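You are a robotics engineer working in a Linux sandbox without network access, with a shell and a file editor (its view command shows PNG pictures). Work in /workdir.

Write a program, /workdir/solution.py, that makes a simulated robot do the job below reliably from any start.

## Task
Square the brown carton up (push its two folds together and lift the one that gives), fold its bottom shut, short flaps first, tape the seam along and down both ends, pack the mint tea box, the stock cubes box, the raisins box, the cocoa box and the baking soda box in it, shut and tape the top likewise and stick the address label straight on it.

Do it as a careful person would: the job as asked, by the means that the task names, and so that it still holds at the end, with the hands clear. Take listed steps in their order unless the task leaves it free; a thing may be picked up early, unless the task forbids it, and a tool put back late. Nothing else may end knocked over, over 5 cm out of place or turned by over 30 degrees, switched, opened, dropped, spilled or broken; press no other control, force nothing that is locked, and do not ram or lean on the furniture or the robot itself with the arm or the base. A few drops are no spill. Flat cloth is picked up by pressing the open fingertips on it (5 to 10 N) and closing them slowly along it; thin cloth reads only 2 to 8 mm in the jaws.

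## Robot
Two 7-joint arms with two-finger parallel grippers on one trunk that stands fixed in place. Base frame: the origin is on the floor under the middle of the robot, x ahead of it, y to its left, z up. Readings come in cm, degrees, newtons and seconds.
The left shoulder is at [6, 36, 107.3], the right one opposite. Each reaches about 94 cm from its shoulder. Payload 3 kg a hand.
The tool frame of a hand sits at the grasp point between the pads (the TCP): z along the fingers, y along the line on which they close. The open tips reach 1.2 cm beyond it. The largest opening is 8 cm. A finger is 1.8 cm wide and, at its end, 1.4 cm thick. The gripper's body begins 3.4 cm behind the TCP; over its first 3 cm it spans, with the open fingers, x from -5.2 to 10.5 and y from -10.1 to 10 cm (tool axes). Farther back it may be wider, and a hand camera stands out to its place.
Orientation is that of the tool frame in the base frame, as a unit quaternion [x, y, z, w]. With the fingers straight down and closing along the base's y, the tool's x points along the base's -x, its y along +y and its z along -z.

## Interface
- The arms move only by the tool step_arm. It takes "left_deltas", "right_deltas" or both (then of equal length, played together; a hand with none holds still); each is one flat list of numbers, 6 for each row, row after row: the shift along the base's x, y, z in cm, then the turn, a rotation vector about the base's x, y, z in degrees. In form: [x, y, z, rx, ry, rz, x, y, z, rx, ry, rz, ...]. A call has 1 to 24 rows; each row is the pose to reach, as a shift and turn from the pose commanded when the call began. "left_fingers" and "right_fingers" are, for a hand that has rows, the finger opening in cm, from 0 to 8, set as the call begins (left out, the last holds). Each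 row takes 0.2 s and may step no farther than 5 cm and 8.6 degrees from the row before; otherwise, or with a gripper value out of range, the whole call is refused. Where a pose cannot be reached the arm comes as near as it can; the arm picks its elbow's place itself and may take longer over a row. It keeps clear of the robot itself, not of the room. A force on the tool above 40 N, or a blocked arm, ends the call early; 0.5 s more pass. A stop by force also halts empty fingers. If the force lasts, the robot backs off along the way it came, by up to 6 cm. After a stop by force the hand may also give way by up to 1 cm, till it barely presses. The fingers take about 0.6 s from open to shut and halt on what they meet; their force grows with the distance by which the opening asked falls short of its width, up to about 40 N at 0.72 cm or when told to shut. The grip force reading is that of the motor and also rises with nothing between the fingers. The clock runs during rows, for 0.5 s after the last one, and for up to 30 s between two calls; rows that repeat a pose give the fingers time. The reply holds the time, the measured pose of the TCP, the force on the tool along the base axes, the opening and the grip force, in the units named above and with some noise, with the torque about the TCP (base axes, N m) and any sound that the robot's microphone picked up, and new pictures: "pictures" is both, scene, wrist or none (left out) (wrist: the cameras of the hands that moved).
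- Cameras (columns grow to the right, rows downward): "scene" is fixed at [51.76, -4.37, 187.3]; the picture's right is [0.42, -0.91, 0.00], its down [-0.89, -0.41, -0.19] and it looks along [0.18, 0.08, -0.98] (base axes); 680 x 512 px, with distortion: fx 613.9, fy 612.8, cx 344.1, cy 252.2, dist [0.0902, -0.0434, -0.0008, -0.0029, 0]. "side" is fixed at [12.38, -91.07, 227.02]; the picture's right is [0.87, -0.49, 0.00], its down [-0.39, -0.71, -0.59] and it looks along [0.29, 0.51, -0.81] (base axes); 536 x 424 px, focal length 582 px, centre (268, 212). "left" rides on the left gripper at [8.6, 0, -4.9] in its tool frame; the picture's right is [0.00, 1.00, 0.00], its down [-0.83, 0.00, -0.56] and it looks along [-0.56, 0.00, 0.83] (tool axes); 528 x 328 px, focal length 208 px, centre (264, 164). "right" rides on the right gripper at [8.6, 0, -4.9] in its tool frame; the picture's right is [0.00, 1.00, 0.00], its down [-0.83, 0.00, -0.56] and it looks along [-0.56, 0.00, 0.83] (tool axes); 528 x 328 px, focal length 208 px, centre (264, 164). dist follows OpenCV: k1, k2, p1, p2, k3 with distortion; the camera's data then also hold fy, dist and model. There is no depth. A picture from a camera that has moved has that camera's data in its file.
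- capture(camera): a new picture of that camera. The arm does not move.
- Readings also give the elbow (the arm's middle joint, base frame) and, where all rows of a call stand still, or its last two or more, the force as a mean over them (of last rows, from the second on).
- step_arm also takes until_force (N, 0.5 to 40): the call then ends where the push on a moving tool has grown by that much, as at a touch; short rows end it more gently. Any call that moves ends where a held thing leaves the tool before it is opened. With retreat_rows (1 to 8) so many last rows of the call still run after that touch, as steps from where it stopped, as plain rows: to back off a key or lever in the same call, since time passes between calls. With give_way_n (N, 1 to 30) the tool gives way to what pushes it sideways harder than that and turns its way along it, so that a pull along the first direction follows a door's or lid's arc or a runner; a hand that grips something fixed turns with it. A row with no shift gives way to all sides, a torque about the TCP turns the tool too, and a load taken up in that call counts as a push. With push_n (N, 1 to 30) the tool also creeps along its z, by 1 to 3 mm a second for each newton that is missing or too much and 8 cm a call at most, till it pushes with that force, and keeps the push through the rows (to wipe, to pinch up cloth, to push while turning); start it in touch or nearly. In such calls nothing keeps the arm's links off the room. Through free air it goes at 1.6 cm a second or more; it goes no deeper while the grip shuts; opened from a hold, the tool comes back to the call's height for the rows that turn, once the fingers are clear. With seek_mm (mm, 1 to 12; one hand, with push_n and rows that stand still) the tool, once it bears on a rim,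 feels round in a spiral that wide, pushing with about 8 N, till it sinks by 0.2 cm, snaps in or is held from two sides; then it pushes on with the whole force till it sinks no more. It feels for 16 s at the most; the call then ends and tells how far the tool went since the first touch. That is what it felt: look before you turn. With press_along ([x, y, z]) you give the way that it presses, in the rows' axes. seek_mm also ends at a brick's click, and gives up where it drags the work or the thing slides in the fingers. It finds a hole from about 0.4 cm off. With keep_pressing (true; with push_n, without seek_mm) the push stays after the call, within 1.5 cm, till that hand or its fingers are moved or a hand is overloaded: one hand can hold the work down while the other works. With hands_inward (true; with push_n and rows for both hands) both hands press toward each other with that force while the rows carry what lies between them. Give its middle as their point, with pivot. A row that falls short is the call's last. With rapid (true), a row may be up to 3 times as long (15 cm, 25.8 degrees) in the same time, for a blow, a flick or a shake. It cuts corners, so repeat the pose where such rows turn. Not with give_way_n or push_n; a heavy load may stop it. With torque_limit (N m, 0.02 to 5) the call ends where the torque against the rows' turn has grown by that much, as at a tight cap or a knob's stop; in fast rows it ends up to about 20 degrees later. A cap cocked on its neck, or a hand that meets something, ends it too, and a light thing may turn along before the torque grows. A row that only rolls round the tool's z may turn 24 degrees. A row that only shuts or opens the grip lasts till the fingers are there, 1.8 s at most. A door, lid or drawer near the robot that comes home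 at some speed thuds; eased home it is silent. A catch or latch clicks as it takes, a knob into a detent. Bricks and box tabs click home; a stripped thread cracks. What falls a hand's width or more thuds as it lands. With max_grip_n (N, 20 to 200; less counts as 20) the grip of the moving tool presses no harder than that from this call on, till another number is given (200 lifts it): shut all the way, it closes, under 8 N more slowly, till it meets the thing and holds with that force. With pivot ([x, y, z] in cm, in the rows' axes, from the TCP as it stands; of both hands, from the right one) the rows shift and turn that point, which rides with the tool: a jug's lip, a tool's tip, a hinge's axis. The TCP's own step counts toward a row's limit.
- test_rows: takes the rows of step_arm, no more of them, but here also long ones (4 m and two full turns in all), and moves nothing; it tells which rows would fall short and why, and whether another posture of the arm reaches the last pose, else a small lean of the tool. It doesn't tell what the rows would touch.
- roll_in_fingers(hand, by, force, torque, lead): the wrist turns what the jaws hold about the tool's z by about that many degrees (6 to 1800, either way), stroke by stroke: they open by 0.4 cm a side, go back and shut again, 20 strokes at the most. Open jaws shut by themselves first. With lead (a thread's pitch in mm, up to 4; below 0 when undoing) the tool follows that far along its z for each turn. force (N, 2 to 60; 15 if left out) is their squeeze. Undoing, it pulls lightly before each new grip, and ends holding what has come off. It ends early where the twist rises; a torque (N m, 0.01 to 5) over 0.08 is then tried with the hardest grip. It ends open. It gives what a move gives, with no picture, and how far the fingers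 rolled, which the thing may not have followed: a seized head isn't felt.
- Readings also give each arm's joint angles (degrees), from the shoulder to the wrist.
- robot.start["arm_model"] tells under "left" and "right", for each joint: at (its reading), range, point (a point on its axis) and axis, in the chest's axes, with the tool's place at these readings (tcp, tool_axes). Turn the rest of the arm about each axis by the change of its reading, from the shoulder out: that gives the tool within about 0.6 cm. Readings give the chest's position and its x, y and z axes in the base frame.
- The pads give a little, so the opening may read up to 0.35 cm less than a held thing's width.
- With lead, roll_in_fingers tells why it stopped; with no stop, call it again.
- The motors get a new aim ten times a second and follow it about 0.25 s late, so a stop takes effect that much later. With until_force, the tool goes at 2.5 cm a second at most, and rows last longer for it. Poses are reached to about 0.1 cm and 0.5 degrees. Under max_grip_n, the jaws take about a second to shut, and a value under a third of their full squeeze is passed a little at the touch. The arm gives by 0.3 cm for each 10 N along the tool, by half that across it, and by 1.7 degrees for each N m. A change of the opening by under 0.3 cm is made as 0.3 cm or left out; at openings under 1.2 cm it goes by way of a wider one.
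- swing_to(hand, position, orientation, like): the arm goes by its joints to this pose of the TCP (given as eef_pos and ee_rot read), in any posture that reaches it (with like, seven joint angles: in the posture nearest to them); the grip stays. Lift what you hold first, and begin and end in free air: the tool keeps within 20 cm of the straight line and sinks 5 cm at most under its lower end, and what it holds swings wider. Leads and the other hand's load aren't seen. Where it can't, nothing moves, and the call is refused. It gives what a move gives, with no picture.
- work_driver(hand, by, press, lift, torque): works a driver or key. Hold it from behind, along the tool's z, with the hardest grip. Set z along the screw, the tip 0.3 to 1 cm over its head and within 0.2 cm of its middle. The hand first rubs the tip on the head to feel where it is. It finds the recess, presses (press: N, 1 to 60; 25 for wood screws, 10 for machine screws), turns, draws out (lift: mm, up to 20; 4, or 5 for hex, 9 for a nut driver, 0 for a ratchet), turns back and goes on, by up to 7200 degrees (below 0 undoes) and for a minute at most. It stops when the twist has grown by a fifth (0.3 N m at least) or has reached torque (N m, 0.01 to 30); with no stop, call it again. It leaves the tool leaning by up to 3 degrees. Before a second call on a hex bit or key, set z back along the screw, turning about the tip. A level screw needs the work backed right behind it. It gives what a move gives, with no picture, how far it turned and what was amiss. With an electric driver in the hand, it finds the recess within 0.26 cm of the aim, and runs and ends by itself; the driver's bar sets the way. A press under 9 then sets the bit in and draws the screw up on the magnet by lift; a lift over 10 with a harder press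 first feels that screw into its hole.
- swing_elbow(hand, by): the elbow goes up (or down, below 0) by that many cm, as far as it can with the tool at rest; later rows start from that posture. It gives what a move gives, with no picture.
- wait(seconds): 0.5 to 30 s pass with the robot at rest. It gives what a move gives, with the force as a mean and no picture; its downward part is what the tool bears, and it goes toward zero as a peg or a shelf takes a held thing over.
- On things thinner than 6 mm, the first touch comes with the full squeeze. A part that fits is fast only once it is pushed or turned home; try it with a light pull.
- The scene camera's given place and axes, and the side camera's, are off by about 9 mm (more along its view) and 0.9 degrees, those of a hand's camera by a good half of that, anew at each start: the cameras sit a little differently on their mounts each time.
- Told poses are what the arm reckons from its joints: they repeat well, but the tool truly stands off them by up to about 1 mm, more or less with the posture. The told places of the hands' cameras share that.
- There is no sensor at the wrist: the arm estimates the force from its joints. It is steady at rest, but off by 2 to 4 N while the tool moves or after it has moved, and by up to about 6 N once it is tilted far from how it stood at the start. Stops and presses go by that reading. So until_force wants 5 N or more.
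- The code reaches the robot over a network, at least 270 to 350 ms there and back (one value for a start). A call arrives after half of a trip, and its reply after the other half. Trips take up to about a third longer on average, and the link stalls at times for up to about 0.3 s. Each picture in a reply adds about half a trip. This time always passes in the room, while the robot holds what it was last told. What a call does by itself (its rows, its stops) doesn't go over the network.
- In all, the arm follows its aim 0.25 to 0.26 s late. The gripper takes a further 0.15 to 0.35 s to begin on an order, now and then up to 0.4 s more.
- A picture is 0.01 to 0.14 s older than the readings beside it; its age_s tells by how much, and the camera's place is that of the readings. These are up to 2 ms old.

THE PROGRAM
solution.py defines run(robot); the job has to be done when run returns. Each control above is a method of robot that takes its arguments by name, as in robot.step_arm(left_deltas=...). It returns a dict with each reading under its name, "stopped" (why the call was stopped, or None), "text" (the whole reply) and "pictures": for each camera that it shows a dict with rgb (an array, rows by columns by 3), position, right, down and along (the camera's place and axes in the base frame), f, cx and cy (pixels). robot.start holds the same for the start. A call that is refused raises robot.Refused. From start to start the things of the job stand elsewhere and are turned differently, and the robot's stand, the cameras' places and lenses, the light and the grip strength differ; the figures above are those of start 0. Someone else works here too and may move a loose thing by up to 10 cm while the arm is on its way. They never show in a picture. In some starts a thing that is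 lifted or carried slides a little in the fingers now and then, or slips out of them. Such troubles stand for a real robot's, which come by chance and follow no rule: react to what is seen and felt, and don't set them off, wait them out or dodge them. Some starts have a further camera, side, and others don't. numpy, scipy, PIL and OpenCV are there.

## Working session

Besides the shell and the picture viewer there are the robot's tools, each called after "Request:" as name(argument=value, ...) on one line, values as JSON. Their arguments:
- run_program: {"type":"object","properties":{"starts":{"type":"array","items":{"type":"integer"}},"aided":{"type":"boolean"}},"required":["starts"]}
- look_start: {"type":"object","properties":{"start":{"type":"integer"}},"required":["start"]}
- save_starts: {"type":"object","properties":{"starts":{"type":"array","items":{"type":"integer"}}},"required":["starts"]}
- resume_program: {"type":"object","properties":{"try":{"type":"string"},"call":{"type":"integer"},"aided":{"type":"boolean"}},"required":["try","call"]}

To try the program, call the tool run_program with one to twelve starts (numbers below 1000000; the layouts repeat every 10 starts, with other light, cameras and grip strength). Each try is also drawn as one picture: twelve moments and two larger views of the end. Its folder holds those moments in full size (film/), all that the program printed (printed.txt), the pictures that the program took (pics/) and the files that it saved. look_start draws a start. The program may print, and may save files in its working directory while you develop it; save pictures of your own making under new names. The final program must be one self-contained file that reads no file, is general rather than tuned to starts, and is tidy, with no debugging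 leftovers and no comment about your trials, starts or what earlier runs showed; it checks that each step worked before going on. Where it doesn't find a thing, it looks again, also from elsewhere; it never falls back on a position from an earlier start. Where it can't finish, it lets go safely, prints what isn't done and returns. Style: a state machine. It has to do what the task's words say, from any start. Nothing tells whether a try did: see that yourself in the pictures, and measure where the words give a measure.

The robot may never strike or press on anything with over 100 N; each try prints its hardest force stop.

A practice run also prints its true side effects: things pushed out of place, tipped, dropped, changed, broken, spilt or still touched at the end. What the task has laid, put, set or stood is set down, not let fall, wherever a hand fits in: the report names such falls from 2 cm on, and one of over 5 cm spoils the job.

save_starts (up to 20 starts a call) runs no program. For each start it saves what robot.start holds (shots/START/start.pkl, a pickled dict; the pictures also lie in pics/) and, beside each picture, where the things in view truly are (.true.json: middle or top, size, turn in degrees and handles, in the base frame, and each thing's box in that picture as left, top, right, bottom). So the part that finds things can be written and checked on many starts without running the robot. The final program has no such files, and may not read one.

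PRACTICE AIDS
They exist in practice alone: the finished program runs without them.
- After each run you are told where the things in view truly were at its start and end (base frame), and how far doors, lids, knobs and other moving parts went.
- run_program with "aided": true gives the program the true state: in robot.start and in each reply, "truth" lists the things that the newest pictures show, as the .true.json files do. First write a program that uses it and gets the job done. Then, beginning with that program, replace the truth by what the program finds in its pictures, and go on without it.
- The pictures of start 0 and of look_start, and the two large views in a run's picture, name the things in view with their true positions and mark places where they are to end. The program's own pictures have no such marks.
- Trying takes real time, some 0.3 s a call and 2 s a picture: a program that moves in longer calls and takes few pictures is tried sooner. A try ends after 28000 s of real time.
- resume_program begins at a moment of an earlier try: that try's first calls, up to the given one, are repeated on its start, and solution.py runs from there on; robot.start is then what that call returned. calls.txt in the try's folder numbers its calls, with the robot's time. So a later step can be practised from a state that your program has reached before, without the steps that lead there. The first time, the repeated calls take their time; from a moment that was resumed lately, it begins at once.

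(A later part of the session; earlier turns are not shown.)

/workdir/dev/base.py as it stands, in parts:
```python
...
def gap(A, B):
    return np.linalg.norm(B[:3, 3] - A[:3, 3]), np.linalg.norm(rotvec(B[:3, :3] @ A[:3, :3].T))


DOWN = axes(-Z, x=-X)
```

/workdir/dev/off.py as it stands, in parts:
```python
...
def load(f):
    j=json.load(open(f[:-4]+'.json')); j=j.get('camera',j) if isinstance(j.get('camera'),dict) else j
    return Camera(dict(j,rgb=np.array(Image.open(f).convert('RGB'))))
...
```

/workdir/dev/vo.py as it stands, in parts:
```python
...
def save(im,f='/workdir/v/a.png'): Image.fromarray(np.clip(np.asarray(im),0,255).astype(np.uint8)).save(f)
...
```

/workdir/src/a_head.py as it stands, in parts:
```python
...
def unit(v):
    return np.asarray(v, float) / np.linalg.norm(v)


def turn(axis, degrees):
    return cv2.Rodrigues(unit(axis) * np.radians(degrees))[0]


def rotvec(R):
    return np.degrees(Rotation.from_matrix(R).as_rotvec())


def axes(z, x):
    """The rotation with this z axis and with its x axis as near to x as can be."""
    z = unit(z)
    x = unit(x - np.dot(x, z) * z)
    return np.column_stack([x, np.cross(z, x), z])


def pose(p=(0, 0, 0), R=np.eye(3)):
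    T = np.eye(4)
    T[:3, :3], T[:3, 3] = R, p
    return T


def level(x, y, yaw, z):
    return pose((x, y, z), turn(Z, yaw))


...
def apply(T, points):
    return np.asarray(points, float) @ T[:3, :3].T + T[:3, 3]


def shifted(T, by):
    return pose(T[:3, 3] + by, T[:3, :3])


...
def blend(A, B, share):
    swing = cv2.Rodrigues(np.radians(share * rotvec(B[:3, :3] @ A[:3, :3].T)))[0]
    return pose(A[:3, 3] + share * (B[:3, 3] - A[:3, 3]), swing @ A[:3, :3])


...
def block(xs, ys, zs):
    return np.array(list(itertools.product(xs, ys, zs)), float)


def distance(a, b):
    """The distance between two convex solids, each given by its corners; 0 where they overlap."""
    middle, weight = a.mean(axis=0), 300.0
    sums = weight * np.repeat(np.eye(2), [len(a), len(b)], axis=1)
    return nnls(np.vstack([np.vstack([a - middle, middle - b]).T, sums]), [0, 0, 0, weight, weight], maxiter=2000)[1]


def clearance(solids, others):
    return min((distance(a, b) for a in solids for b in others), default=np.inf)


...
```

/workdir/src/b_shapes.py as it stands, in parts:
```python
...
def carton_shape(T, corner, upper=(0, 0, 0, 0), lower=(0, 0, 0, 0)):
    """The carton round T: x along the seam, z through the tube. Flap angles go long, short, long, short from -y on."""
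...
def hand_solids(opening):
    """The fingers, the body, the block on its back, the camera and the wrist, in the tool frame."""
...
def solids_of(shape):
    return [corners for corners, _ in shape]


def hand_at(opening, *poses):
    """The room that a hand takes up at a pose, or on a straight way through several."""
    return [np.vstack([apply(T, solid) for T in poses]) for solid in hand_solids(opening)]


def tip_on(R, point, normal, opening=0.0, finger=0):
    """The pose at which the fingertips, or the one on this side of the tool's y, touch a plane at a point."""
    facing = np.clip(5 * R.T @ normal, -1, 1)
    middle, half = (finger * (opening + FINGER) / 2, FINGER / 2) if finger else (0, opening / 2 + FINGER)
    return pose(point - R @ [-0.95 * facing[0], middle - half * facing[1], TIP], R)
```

View /workdir/start0/pics/000_scene.png

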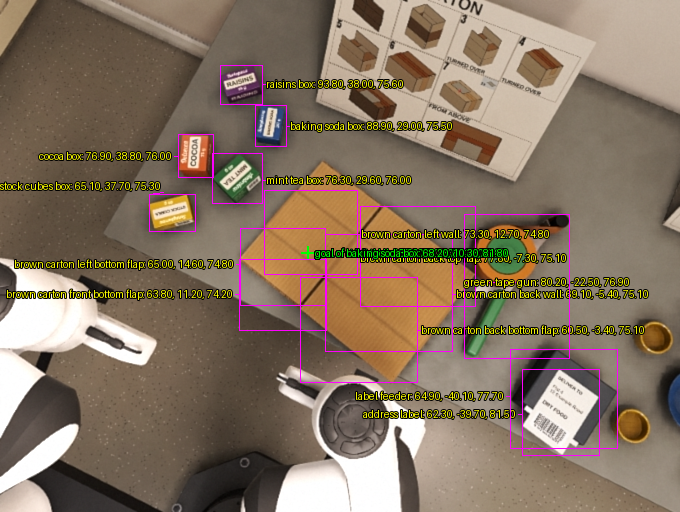

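```bash
cd /workdir/dev; cat > t2.py <<'E'
exec(open('/workdir/dev/vo.py').read())
def truth(s):
    T={}
    for ss in (s%10,s%10+10):
      for j in glob.glob(f'../shots/{ss}/pics/*.true.json'):
        for t in json.load(open(j))['things']: T.setdefault(t['name'],t)
    return T
if __name__=='__main__':
  for s in range(10):
    T=truth(s); o=[]
    for n in BOXES: t=T[n+' box']; o.append(f"{n[:5]}({t['centre'][0]:.0f},{t['centre'][1]:.0f},{t.get('yaw')})")
    g=T.get('green tape gun'); l=T['address label']
    print(s,*o,'gun',g and (g['handles'][0][:2],g['yaw']),'label',l['centre'][:2],l.get('yaw'))
  print(T.keys()); print(T['address label'],T['mint tea box'],T['brown carton back wall'],[ (k,v) for k,v in T.items() if 'goal' in k or 'board' in k or 'sheet' in k])
E
python3 t2.py; python3 - <<'E'
from PIL import Image
ims=[Image.open(f'/workdir/shots/{s}/pics/'+sorted(f for f in __import__('os').listdir(f'/workdir/shots/{s}/pics') if f.endswith('scene.png'))[0]).resize((408,307)) for s in range(10)]
M=Image.new('RGB',(408*4,307*3))
for k,i in enumerate(ims): M.paste(i,(k%4*408,k//4*307))
M.save('/workdir/v/a.png')
E
```

```text
0 mint (76,30,160.0) stock(65,38,131.0) raisi(94,38,-46.0) cocoa(77,39,24.0) bakin(89,29,17.0) gun ([70.8, -23.6], -4.0) label [62.3, -39.7] -101.0
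1 mint (83,30,168.0) stock(60,45,111.0) raisi(69,36,167.0) cocoa(83,39,175.0) bakin(89,21,-49.0) gun ([61.0, -17.7], -7.0) label [74.1, -33.5] -95.0
2 mint (76,27,-86.0) stock(64,16,-5.0) raisi(65,31,44.0) cocoa(92,31,11.0) bakin(88,20,106.0) gun ([68.7, -34.7], -2.0) label [65.4, -49.0] -90.0
3 mint (58,35,-165.0) stock(63,50,-129.0) raisi(89,26,-89.0) cocoa(70,40,-124.0) bakin(84,48,-159.0) gun ([63.5, -16.2], 0.0) label [61.5, -28.0] -90.0
4 mint (86,23,31.0) stock(67,44,-78.0) raisi(84,9,16.0) cocoa(79,46,-113.0) bakin(92,35,-95.0) gun ([63.5, -21.2], 0.0) label [61.5, -33.0] -90.0
5 mint (63,29,9.0) stock(54,35,86.0) raisi(76,29,68.0) cocoa(81,42,73.0) bakin(87,32,-64.0) gun ([63.5, -26.2], 0.0) label [61.5, -38.0] -90.0
6 mint (61,31,122.0) stock(58,42,-165.0) raisi(73,32,95.0) cocoa(70,41,-153.0) bakin(87,29,37.0) gun ([59.7, -25.4], -1.0) label [63.2, -39.3] -84.0
7 mint (64,31,95.0) stock(93,29,89.0) raisi(77,30,73.0) cocoa(74,40,-95.0) bakin(93,39,-155.0) gun None label [66.5, -39.2] -99.0
8 mint (67,28,135.0) stock(91,26,81.0) raisi(58,30,-82.0) cocoa(72,40,-143.0) bakin(55,17,72.0) gun ([67.9, -22.9], -2.0) label [66.9, -38.9] -106.0
9 mint (88,27,0.0) stock(63,38,-98.0) raisi(74,26,-38.0) cocoa(84,37,-64.0) bakin(90,19,-88.0) gun ([63.5, -31.2], 0.0) label [61.5, -43.0] -90.0
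dict_keys(['brown carton', 'mint tea box', 'brown carton inside', 'stock cubes box', 'raisins box', 'cocoa box', 'baking soda box', 'address label', 'brown carton back bottom flap', 'brown carton back wall', 'green tape gun', 'brown carton back top flap', 'label feeder', 'brown carton front bottom flap', 'brown carton left bottom flap', 'brown carton left wall', 'brown carton right bottom flap', 'brown carton right wall'])
{'name': 'address label', 'centre': [61.5, -43.0, 81.5], 'size': [7.6, 11.4, 0.0], 'yaw': -90.0, 'tilt': 0, 'foot_top_z': [81.4, 81.6], 'box': [359, 110, 406, 130]} {'name': 'mint tea box', 'centre': [88.3, 26.6, 76.0], 'size': [7.0, 5.5, 4.0], 'yaw': 0.0, 'tilt': 0, 'foot_top_z': [74.0, 78.0], 'box': [136, 232, 180, 270]} {'name': 'brown carton back wall', 'centre': [71.0, -9.5, 75.1], 'moves': 'turns', 'axis': [-1.0, 0.0, 0.0], 'pivot': [71.0, -20.5, 74.9], 'now': 178.0, 'shut_open': [90.0, 0.0], 'box': [262, 165, 337, 220]} []
```

View /workdir/v/a.png

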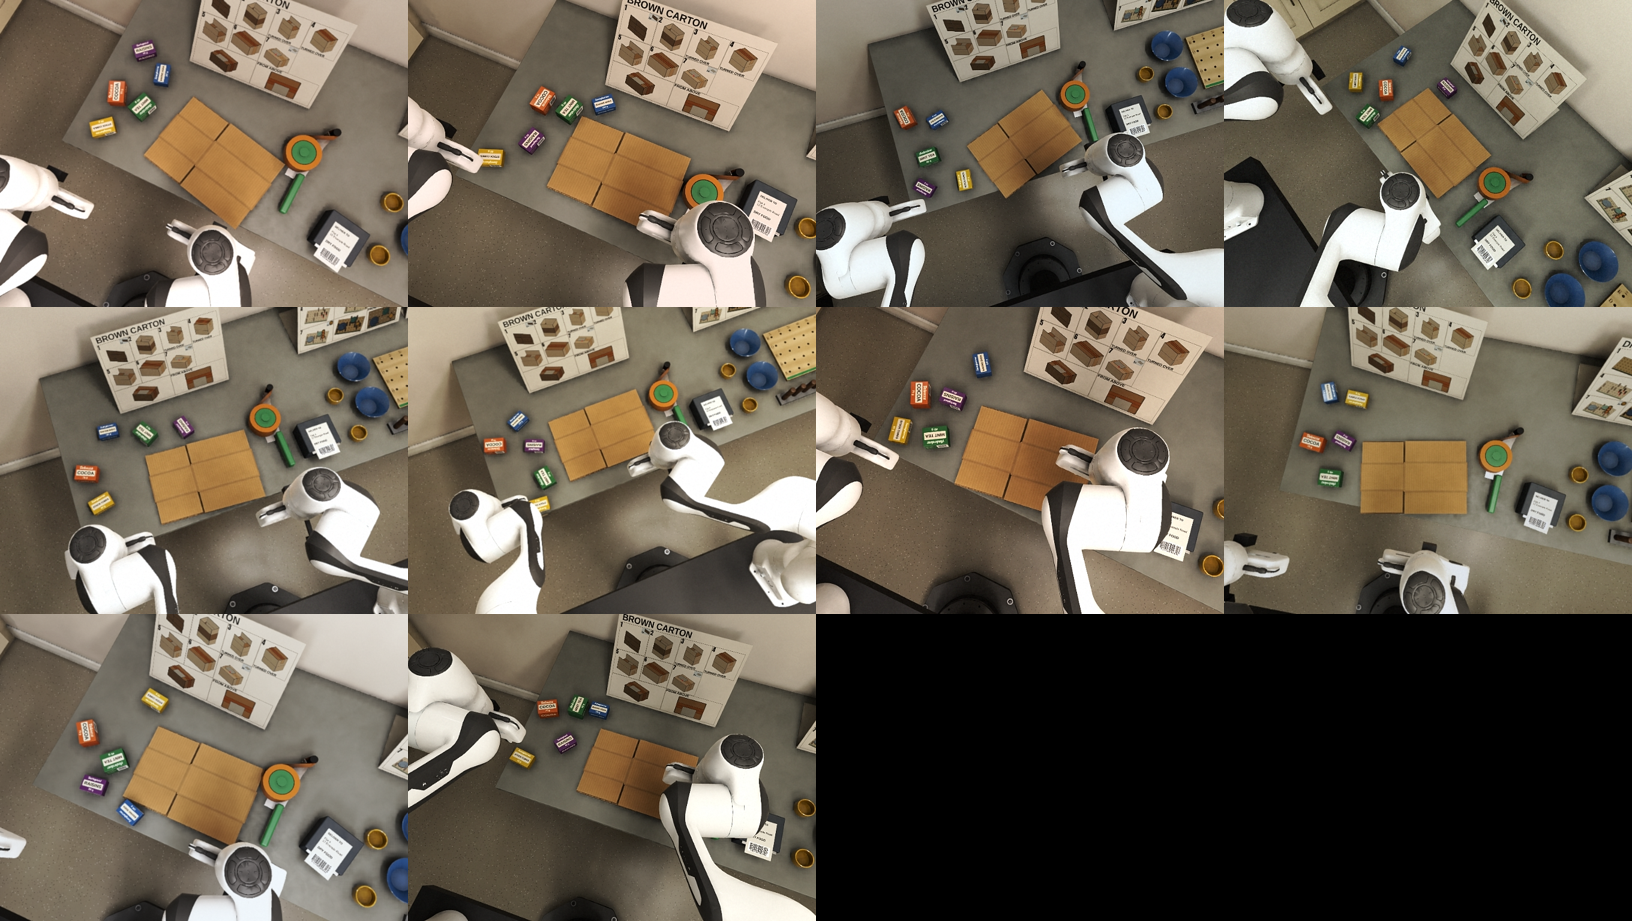

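```bash
cd /workdir/src; cat > c_arms.py <<'E'

# -------------------------------------------------------------------------------------------------------------- arms

HANDS = ("left", "right")
SIDES = {"left": 1, "right": -1}
CAMERA = pose([8.6, 0, -4.9], axes([-0.5636, 0, 0.826], Y))
POSTURES = [[0, 15, 0, 110, 0, 35, roll] for roll in (-45, 60, -150)]


class Trouble(Exception):
    """A step did not work out."""


def expect(condition, complaint):
    if not condition:
        raise Trouble(complaint)


def view_pose(target, azimuth, elevation, away):
    """The hand's pose from which its camera looks at the target."""
    out = turn(Z, azimuth) @ turn(Y, -elevation) @ X
    return pose(target + away * out, axes(-out, np.cross(out, Z))) @ np.linalg.inv(CAMERA)


class Kinematics:
    """One arm's forward and inverse kinematics, from the robot's own description."""

    def __init__(self, model, chest):
        self.zero = np.radians(model["at"])
        self.low, self.high = (np.radians(model["range"]) + np.radians([3, -3])).T
        self.low[3] = np.radians(36)
        self.points = apply(chest, model["point"])
        self.axes = np.array([unit(chest[:3, :3] @ axis) for axis in model["axis"]])
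        self.tool = chest @ pose(model["tcp"], axes(model["tool_axes"][2], np.array(model["tool_axes"][0])))

    def chain(self, q):
        R, p = np.eye(3), np.zeros(3)
        points, directions = np.empty((7, 3)), np.empty((7, 3))
        for k in range(7):
            points[k], directions[k] = R @ self.points[k] + p, R @ self.axes[k]
            R = R @ cv2.Rodrigues(self.axes[k] * (q[k] - self.zero[k]))[0]
            p = points[k] - R @ self.points[k]
        return pose(p, R) @ self.tool, points, directions

    def solve(self, T, seed):
        """Joint angles near the seed that reach T, or None."""
        q = np.radians(seed)
        for _ in range(40):
            q = np.clip(q, self.low, self.high)
            now, points, directions = self.chain(q)
            error = np.r_[(T[:3, 3] - now[:3, 3]) / 30, cv2.Rodrigues(T[:3, :3] @ now[:3, :3].T)[0][:, 0]]
            if np.linalg.norm(error) < 2e-3:
                return np.degrees(q)
            J = np.vstack([np.cross(directions, now[:3, 3] - points).T / 30, directions.T])
            for _ in range(2):
                step = J.T @ np.linalg.solve(J @ J.T + 1e-3 * np.eye(6), error)
                J[:, ((q <= self.low) & (step < 0)) | ((q >= self.high) & (step > 0))] = 0
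            q = q + step * min(1, 0.4 / max(np.abs(step).max(), 1e-9))
        return None

    def follow(self, way, q):
        """The joint angles after a way through these poses, or None."""
        for T in way:
            before, q = q, self.solve(T, q)
            if q is None or np.abs(q - before).max() > 70:
                return None
        return q

    def posture(self, T):
        return next((q for q in (self.solve(T, seed) for seed in POSTURES) if q is not None), None)


class Arms:
    """Moves both arms by absolute poses and keeps their last readings."""

    def __init__(self, robot):
        self.robot, self.reply = robot, robot.start
        chest = pose(self.reply["chest position"], np.array(self.reply["chest axes"]).T)
        self.kinematics = {hand: Kinematics(self.reply["arm_model"][hand], chest) for hand in HANDS}
        self.aim = {hand: self.at(hand) for hand in HANDS}
        self.load = {hand: [] for hand in HANDS}
        self.sounds = []

    def read(self, hand, what):
        return np.array(self.reply[f"{hand}_{what}"], float)

    def at(self, hand):
        return pose(self.read(hand, "eef_pos"), Rotation.from_quat(self.read(hand, "ee_rot")).as_matrix())

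    def reaches(self, hand, *poses):
        return all(self.kinematics[hand].posture(T) is not None for T in poses)

    def solids(self, forearms):
        solids = []
        for hand in HANDS:
            solids += hand_at(float(self.read(hand, "opening")), self.at(hand))
            if forearms:
                joint = block((-7, 7), (-7, 7), (-5, 5))
                solids.append(np.vstack([joint + self.read(hand, "elbow"), joint + apply(self.at(hand), -22 * Z)]))
        return solids

    def call(self, control, **arguments):
        """Runs a control and returns why it ended early, if it did."""
        try:
            self.reply = getattr(self.robot, control)(**arguments)
        except self.robot.Refused as refusal:
            return f"refused: {refusal}"
        self.sounds += re.findall(r"\w+", " ".join(re.findall(r"heard:(.*)", self.reply["text"])))
        return self.reply["stopped"] or ("out of reach" if "out of reach" in self.reply["text"] else None)

    def wait(self, seconds):
        self.call("wait", seconds=seconds)

    def attempt(self, ways, step=4.5, degrees=8.0, hold=0, opening=None, **options):
        """Takes the hands through their poses in step with each other; returns why that ended early, if it did."""
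        ways = {hand: [self.aim[hand], *np.reshape(way, (-1, 4, 4))] for hand, way in ways.items()}
        rows = []
        for k in range(max(map(len, ways.values())) - 1):
            legs = {hand: (way[min(k, len(way) - 1)], way[min(k + 1, len(way) - 1)]) for hand, way in ways.items()}
            count = int(np.ceil(max(np.max(np.divide(gap(*leg), (step, degrees))) for leg in legs.values()) - 1e-3))
            rows += [{hand: blend(*leg, (n + 1) / count) for hand, leg in legs.items()} for n in range(count)]
        rows += [{hand: way[-1] for hand, way in ways.items()}] * (hold if rows else max(hold, 1))
        for first in range(0, len(rows), 24):
            part = rows[first:first + 24]
            for hand, aim in ((hand, self.aim[hand]) for hand in ways):
                options[f"{hand}_deltas"] = [float(number) for row in part for number in (
                    *(row[hand][:3, 3] - aim[:3, 3]), *rotvec(row[hand][:3, :3] @ aim[:3, :3].T))]
                if opening is not None:
                    options[f"{hand}_fingers"] = float(opening[hand] if isinstance(opening, dict) else opening)
            stop = self.call("step_arm", **options)
            self.aim.update({hand: self.at(hand) for hand in ways} if stop else part[-1])
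            if stop:
                return stop
        return None

    def move(self, ways, **options):
        stop = self.attempt(ways, **options)
        expect(not stop, f"a move ended early: {stop}")

    def shift(self, hands, by, **options):
        self.move({hand: shifted(self.aim[hand], by) for hand in hands}, **options)

    def grip(self, hand, opening):
        """Sets the fingers and returns the opening at which they end."""
        self.move({hand: self.aim[hand]}, opening=opening, hold=4)
        return float(self.read(hand, "opening"))

    def raised(self, hand, T, floor):
        lowest = apply(T, np.vstack(hand_solids(8) + self.load[hand]))[:, 2].min()
        return shifted(T, Z * max(floor - lowest, 0))

    def route(self, hand, goal, floor, like):
        """A way to the goal that stays above the floor's height and that the arm can follow, or None."""
        start = self.aim[hand]
        tilt = np.cross(start[:3, 2], goal[:3, 2]) + 1e-9 * X
        lean = np.degrees(np.arctan2(np.linalg.norm(tilt), start[:3, 2] @ goal[:3, 2]))
        roll = rotvec((turn(tilt, lean) @ start[:3, :3]).T @ goal[:3, :3])[2]
        for by in (roll, roll - 360 * np.sign(roll)):
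            shares = np.linspace(0, 1, 2 + int(max(np.hypot(by, lean) / 23, gap(start, goal)[0] / 13)))
            way = [self.raised(hand, pose(blend(start, goal, s)[:3, 3], turn(tilt, s * lean) @ start[:3, :3] @ turn(Z, s * by)), floor)
                   for s in shares] + [goal]
            end = self.kinematics[hand].follow(way, self.read(hand, "joint angles"))
            if end is not None and (like is None or np.abs(end - like)[4:].max() < 100):
                return way
        return None

    def travel(self, goals, floor, opening=None, like=None, **options):
        """Takes hands up over the floor's height, across and down to their goals; by their joints where rows won't do."""
        like = {hand: None for hand in goals} | (like or {})
        for hand in goals:
            if np.max(np.divide(gap(self.aim[hand], self.at(hand)), (0.5, 3))) > 1:
                self.aim[hand] = self.at(hand)
        ways = {hand: self.route(hand, goal, floor, like[hand]) for hand, goal in goals.items()}
        ways = {hand: way for hand, way in ways.items() if way}
        stop = ways and self.attempt(ways, opening=opening, **options)
        expect(not stop or "reach" in stop, f"a move ended early: {stop}")
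        for hand, goal in goals.items():
            if stop or hand not in ways:
                self.attempt({hand: self.raised(hand, self.aim[hand], floor + 5)}, opening=opening, **options)
                self.swing(hand, self.raised(hand, goal, floor + 5), like[hand])
                self.move({hand: goal}, **options)

    def swing(self, hand, goal, like):
        like = self.kinematics[hand].posture(goal) if like is None else like
        expect(like is not None, f"the {hand} arm does not reach that far")
        stop = self.call("swing_to", hand=hand, position=goal[:3, 3].tolist(), like=[float(angle) for angle in like],
                         orientation=Rotation.from_matrix(goal[:3, :3]).as_quat().tolist())
        self.aim[hand] = self.at(hand) if stop else goal
        expect(not stop, f"a swing ended early: {stop}")

E
cd /workdir/dev; cat > t3.py <<'E'
exec(open('/workdir/dev/vo.py').read())
S=pickle.load(open('/workdir/shots/0/start.pkl','rb'))
class R: start=S
A=Arms(R)
def flap_contact(k, angle, reach, face=1):
    inward = turn(Z, 90*k) @ Y
    hinge = -inward * (WIDE, LONG)[k%2]/2 + Z * (LONG_HINGE, SHORT_HINGE)[k%2]
    outside = Z*sin(angle) - inward*cos(angle)
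    return hinge + reach*(inward*sin(angle) + Z*cos(angle)) + outside*CARD*(face>0), face*outside
def gun_pose(P,tau):
    R=axes(-Y, sin(tau)*X-cos(tau)*Z); return pose(np.array(P,float)-R@ROLLER,R)
TinG=pose([5.5,0,0.3],DOWN)
t0=time.time()
for cx,cy,th in [(62,5.8,-20),(64,5.8,-20),(66,5.8,-20),(65,-1,-20),(67,-1,-20),(69,-1,-20),(67,-5,-20),(67,-1,-30)]:
  for z in (86.65,79.225):
    C=level(cx,cy,th,z); o=[]
    for psi,back in ((-25,2),(0,2),(45,0),(90,0),(120,0),(161,0)):
        p,n=flap_contact(1,psi,np.interp(psi,[0,45,90,135],[5.5,5,3.8,3.9]))
        for lean in range(15,-41,-5):
            Rr=turn(Y,lean)@axes(-Z,-Y); T=C@tip_on(Rr,p+back*n,n,8,1 if (Rr[:,1]@X)<0 else -1)
            if A.reaches('right',T): break
        o.append(lean)
    way=[C@gun_pose(P,t)@TinG for P,t in [((16,0,TOP+8),0),((15,0,TOP-5.5),0),((11.6,0,TOP),0),((0,0,TOP+1),0),((-11,0,TOP+1),0),((-12,0,TOP+1.5),15),((-13.3,0,TOP+.8),40),((-13.3,0,TOP),60),((-13.4,0,TOP-1),80),((-12,0,TOP-6),80),((-12,0,TOP-6),55),((-12,0,TOP-6),35),((-22,0,TOP-6),35)]]
    q=A.kinematics['right'].posture(way[0]); qs=[]
    for T in way:
        q=A.kinematics['right'].follow([T],q) if q is not None else None; qs.append(q)
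    LS=C@tip_on(turn(X,-45)@axes(-Z,Y),np.array([6.35,5,TOP]),Z,4); LP=C@tip_on(turn(Y,-25)@DOWN,np.array([-8.35,0,TOP]),Z,4)
    f=lambda q: None if q is None else np.round(q).astype(int).tolist()
    print(cx,cy,th,z,o,'tape',f(qs[1]),f(qs[4]),f(qs[9]),f(qs[-1]),'L',f(A.kinematics['left'].posture(LS)))
print(time.time()-t0)
t0=time.time(); a=hand_at(8,pose([60,0,80],DOWN)); b=solids_of(carton_shape(level(65,25,-20,79),90)); print(clearance(a,b),time.time()-t0)
print(distance(block((0,1),(0,1),(0,1)),block((3,4),(0,1),(0,1))),distance(block((0,1),(0,1),(0,1)),block((40,44),(0,1),(0,1))),distance(block((0,1),(0,1),(0,1)),block((0.5,4),(0,1),(0,1))))
E
python3 t3.py; python3 -V
```

```text
62 5.8 -20 86.65 [-15, -10, 5, 10, 10, 5] tape [1, 42, 21, 85, 104, 53, 45] [2, 7, 35, 126, 133, 50, 30] [-10, 42, 61, 139, 155, 59, -106] None L [-8, 41, 27, 89, 31, 62, -113]
62 5.8 -20 79.225 [-15, -5, 10, 15, 10, 5] tape [1, 50, 22, 83, 105, 54, 39] [-1, 17, 36, 126, 134, 53, 19] [18, 39, 34, 137, 156, 73, -95] [0, 26, 55, 142, 161, 62, -48] L [-8, 49, 28, 88, 29, 57, -116]
64 5.8 -20 86.65 [-20, -15, 0, 5, 5, 0] tape [1, 46, 23, 79, 100, 51, 48] [-1, 10, 37, 122, 131, 48, 30] [0, 33, 51, 138, 156, 62, -95] [-23, 24, 78, 139, 161, 50, -46] L [-7, 45, 27, 82, 29, 65, -111]
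64 5.8 -20 79.225 [-20, -15, 0, 5, 5, 0] tape [1, 53, 23, 77, 101, 53, 42] [-3, 20, 38, 123, 132, 51, 20] [20, 38, 30, 135, 155, 72, -92] [7, 23, 46, 140, 160, 62, -42] L [-7, 52, 28, 82, 27, 59, -114]
66 5.8 -20 86.65 [-30, -25, -10, -5, 0, -5] tape [0, 50, 25, 73, 96, 50, 51] [-5, 14, 40, 119, 128, 47, 30] [12, 28, 39, 137, 156, 64, -87] [-1, 11, 55, 138, 160, 54, -32] L [-6, 49, 27, 76, 27, 67, -109]
66 5.8 -20 79.225 [-25, -20, -5, -5, 0, -5] tape [1, 57, 24, 71, 97, 51, 45] [-6, 24, 41, 119, 129, 49, 20] [18, 39, 31, 133, 153, 70, -91] [5, 25, 47, 138, 157, 60, -42] L [-6, 56, 27, 75, 25, 62, -112]
65 -1 -20 86.65 [-15, -10, 5, 10, 10, 5] tape [-4, 44, 21, 82, 98, 57, 49] [-7, 5, 34, 129, 125, 56, 35] [0, 22, 44, 148, 151, 69, -85] [-8, -5, 58, 151, 157, 62, -19] L [-1, 51, 28, 74, 27, 63, -105]
65 -1 -20 79.225 [-15, -5, 10, 15, 10, 5] tape [-4, 52, 21, 80, 98, 58, 44] [-9, 15, 35, 129, 126, 58, 24] [9, 35, 32, 143, 147, 75, -92] [-3, 16, 49, 149, 153, 67, -37] L [-1, 58, 29, 73, 25, 59, -108]
67 -1 -20 86.65 [-20, -15, 0, 5, 5, 0] tape [-7, 49, 26, 76, 92, 54, 52] [-14, 9, 41, 125, 122, 54, 35] [-5, 25, 47, 145, 148, 66, -86] [-19, -2, 66, 148, 154, 61, -20] L [0, 55, 28, 65, 25, 67, -103]
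67 -1 -20 79.225 [-20, -15, 0, 5, 5, 0] tape [-5, 56, 22, 73, 95, 57, 47] [-11, 19, 38, 125, 123, 56, 25] [7, 37, 32, 140, 145, 73, -91] [-5, 18, 49, 146, 150, 65, -37] L [1, 63, 28, 64, 23, 62, -106]
69 -1 -20 86.65 [-30, -25, -5, -5, 0, -5] tape [-10, 55, 33, 69, 84, 51, 56] [-25, 16, 53, 121, 118, 49, 34] [-11, 30, 51, 142, 144, 62, -88] [-36, 9, 81, 145, 150, 56, -27] L [2, 61, 28, 55, 22, 71, -101]
69 -1 -20 79.225 [-25, -20, -5, 0, 0, -5] tape [-6, 61, 27, 66, 88, 54, 50] [-18, 24, 45, 121, 119, 52, 24] [2, 39, 36, 137, 142, 70, -91] [-12, 23, 54, 143, 147, 61, -39] L [3, 68, 28, 53, 21, 67, -104]
67 -5 -20 86.65 [-15, -10, 5, 10, 10, 5] tape [-10, 48, 25, 78, 91, 58, 52] [-18, 6, 39, 128, 119, 59, 37] [-14, 23, 51, 150, 143, 67, -85] [-25, -14, 69, 155, 153, 69, -9] L [4, 59, 28, 60, 23, 67, -100]
67 -5 -20 79.225 [-15, -10, 5, 10, 10, 5] tape [-7, 54, 21, 76, 94, 60, 47] [-14, 16, 35, 129, 120, 60, 27] [2, 35, 32, 145, 140, 75, -91] [-10, 13, 49, 152, 147, 68, -33] L [5, 66, 29, 58, 21, 63, -103]
67 -1 -30 86.65 [-15, -10, 5, 15, 15, 10] tape [-12, 43, 29, 87, 104, 47, 42] [-14, 9, 45, 124, 137, 46, 25] None None L [6, 67, 28, 44, 19, 82, -105]
67 -1 -30 79.225 [-10, -5, 10, 15, 15, 10] tape [-13, 51, 31, 85, 103, 48, 35] [-17, 21, 48, 124, 138, 48, 13] [-1, 49, 46, 133, 155, 68, -106] [-21, 48, 68, 137, 161, 55, -70] L [6, 74, 28, 41, 17, 79, -108]
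7.07200288772583
6.726050164409508 0.002336263656616211
1.9999277816895362 38.66622590288911 0.0
Python 3.13.15
```

```bash
cd /workdir; python3 - <<'E'
import json,glob
for f in sorted(glob.glob('shots/1/pics/*.true.json'))[:1]:
    j=json.load(open(f)); print(j.keys())
    for t in j['things']:
        if 'label' in t['name'] or 'gun' in t['name'] or t['name'] in('brown carton','brown carton inside'): print(t)
E
cat runs/034_start1/calls.txt | tail -5; ls runs/033_start1 runs/033_start1/pics | head -50; grep -rh "goal" start0/pics/*.json | head
```

```text
dict_keys(['time_s', 'things'])
{'name': 'brown carton', 'centre': [71.0, 15.5, 74.2], 'size': [22.0, 10.1, 0.4], 'yaw': -90.0, 'tilt': 0, 'foot_top_z': [74.0, 74.3], 'box': [101, 161, 192, 200]}
{'name': 'brown carton inside', 'top': [66.5, 15.5, 81.8], 'size': [20.8, 13.8], 'yaw': -90.0}
{'name': 'address label', 'centre': [74.1, -33.5, 81.5], 'size': [7.6, 11.4, 0.0], 'yaw': -95.0, 'tilt': 0, 'foot_top_z': [81.4, 81.6]}
{'name': 'green tape gun', 'centre': [70.5, -17.2, 76.9], 'size': [30.7, 12.5, 5.8], 'yaw': -7.0, 'tilt': 0, 'foot_top_z': [74.0, 79.8], 'handles': [[61.0, -17.7, 76.9]], 'box': [0, 182, 21, 222]}
{'name': 'label feeder', 'centre': [76.7, -33.7, 77.7], 'size': [12.0, 11.8, 7.5], 'yaw': -95.0, 'tilt': 0, 'foot_top_z': [74.0, 81.5]}
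116 281.3 s capture
117 283.5 s step_arm
118 285.4 s step_arm
119 285.7 s capture
120 286.2 s capture
runs/033_start1:
calls.txt
film
film.png
pics
printed.txt
snap_00_left.pkl
snap_01_left.pkl
snap_02_left.pkl
snap_03_left.pkl
snap_04_left.pkl
snap_05_left.pkl
snap_06_left.pkl
snap_07_left.pkl
snap_08_left.pkl
solution.py

runs/033_start1/pics:
159_right.json
159_right.png
163_left.json
163_left.png
166_left.json
166_left.png
168_left.json
168_left.png
170_left.json
170_left.png
172_left.json
172_left.png
174_left.json
174_left.png
177_left.json
177_left.png
179_left.json
179_left.png
181_left.json
181_left.png
```

```bash
cd /workdir; python3 - <<'E'
from PIL import Image
import glob
a=Image.open(sorted(glob.glob('shots/1/pics/*scene.png'))[0]).crop((310,0,640,230)).resize((1155,805),Image.LANCZOS)
a.save('v/a.png')
E
```

```text
(no output)
```

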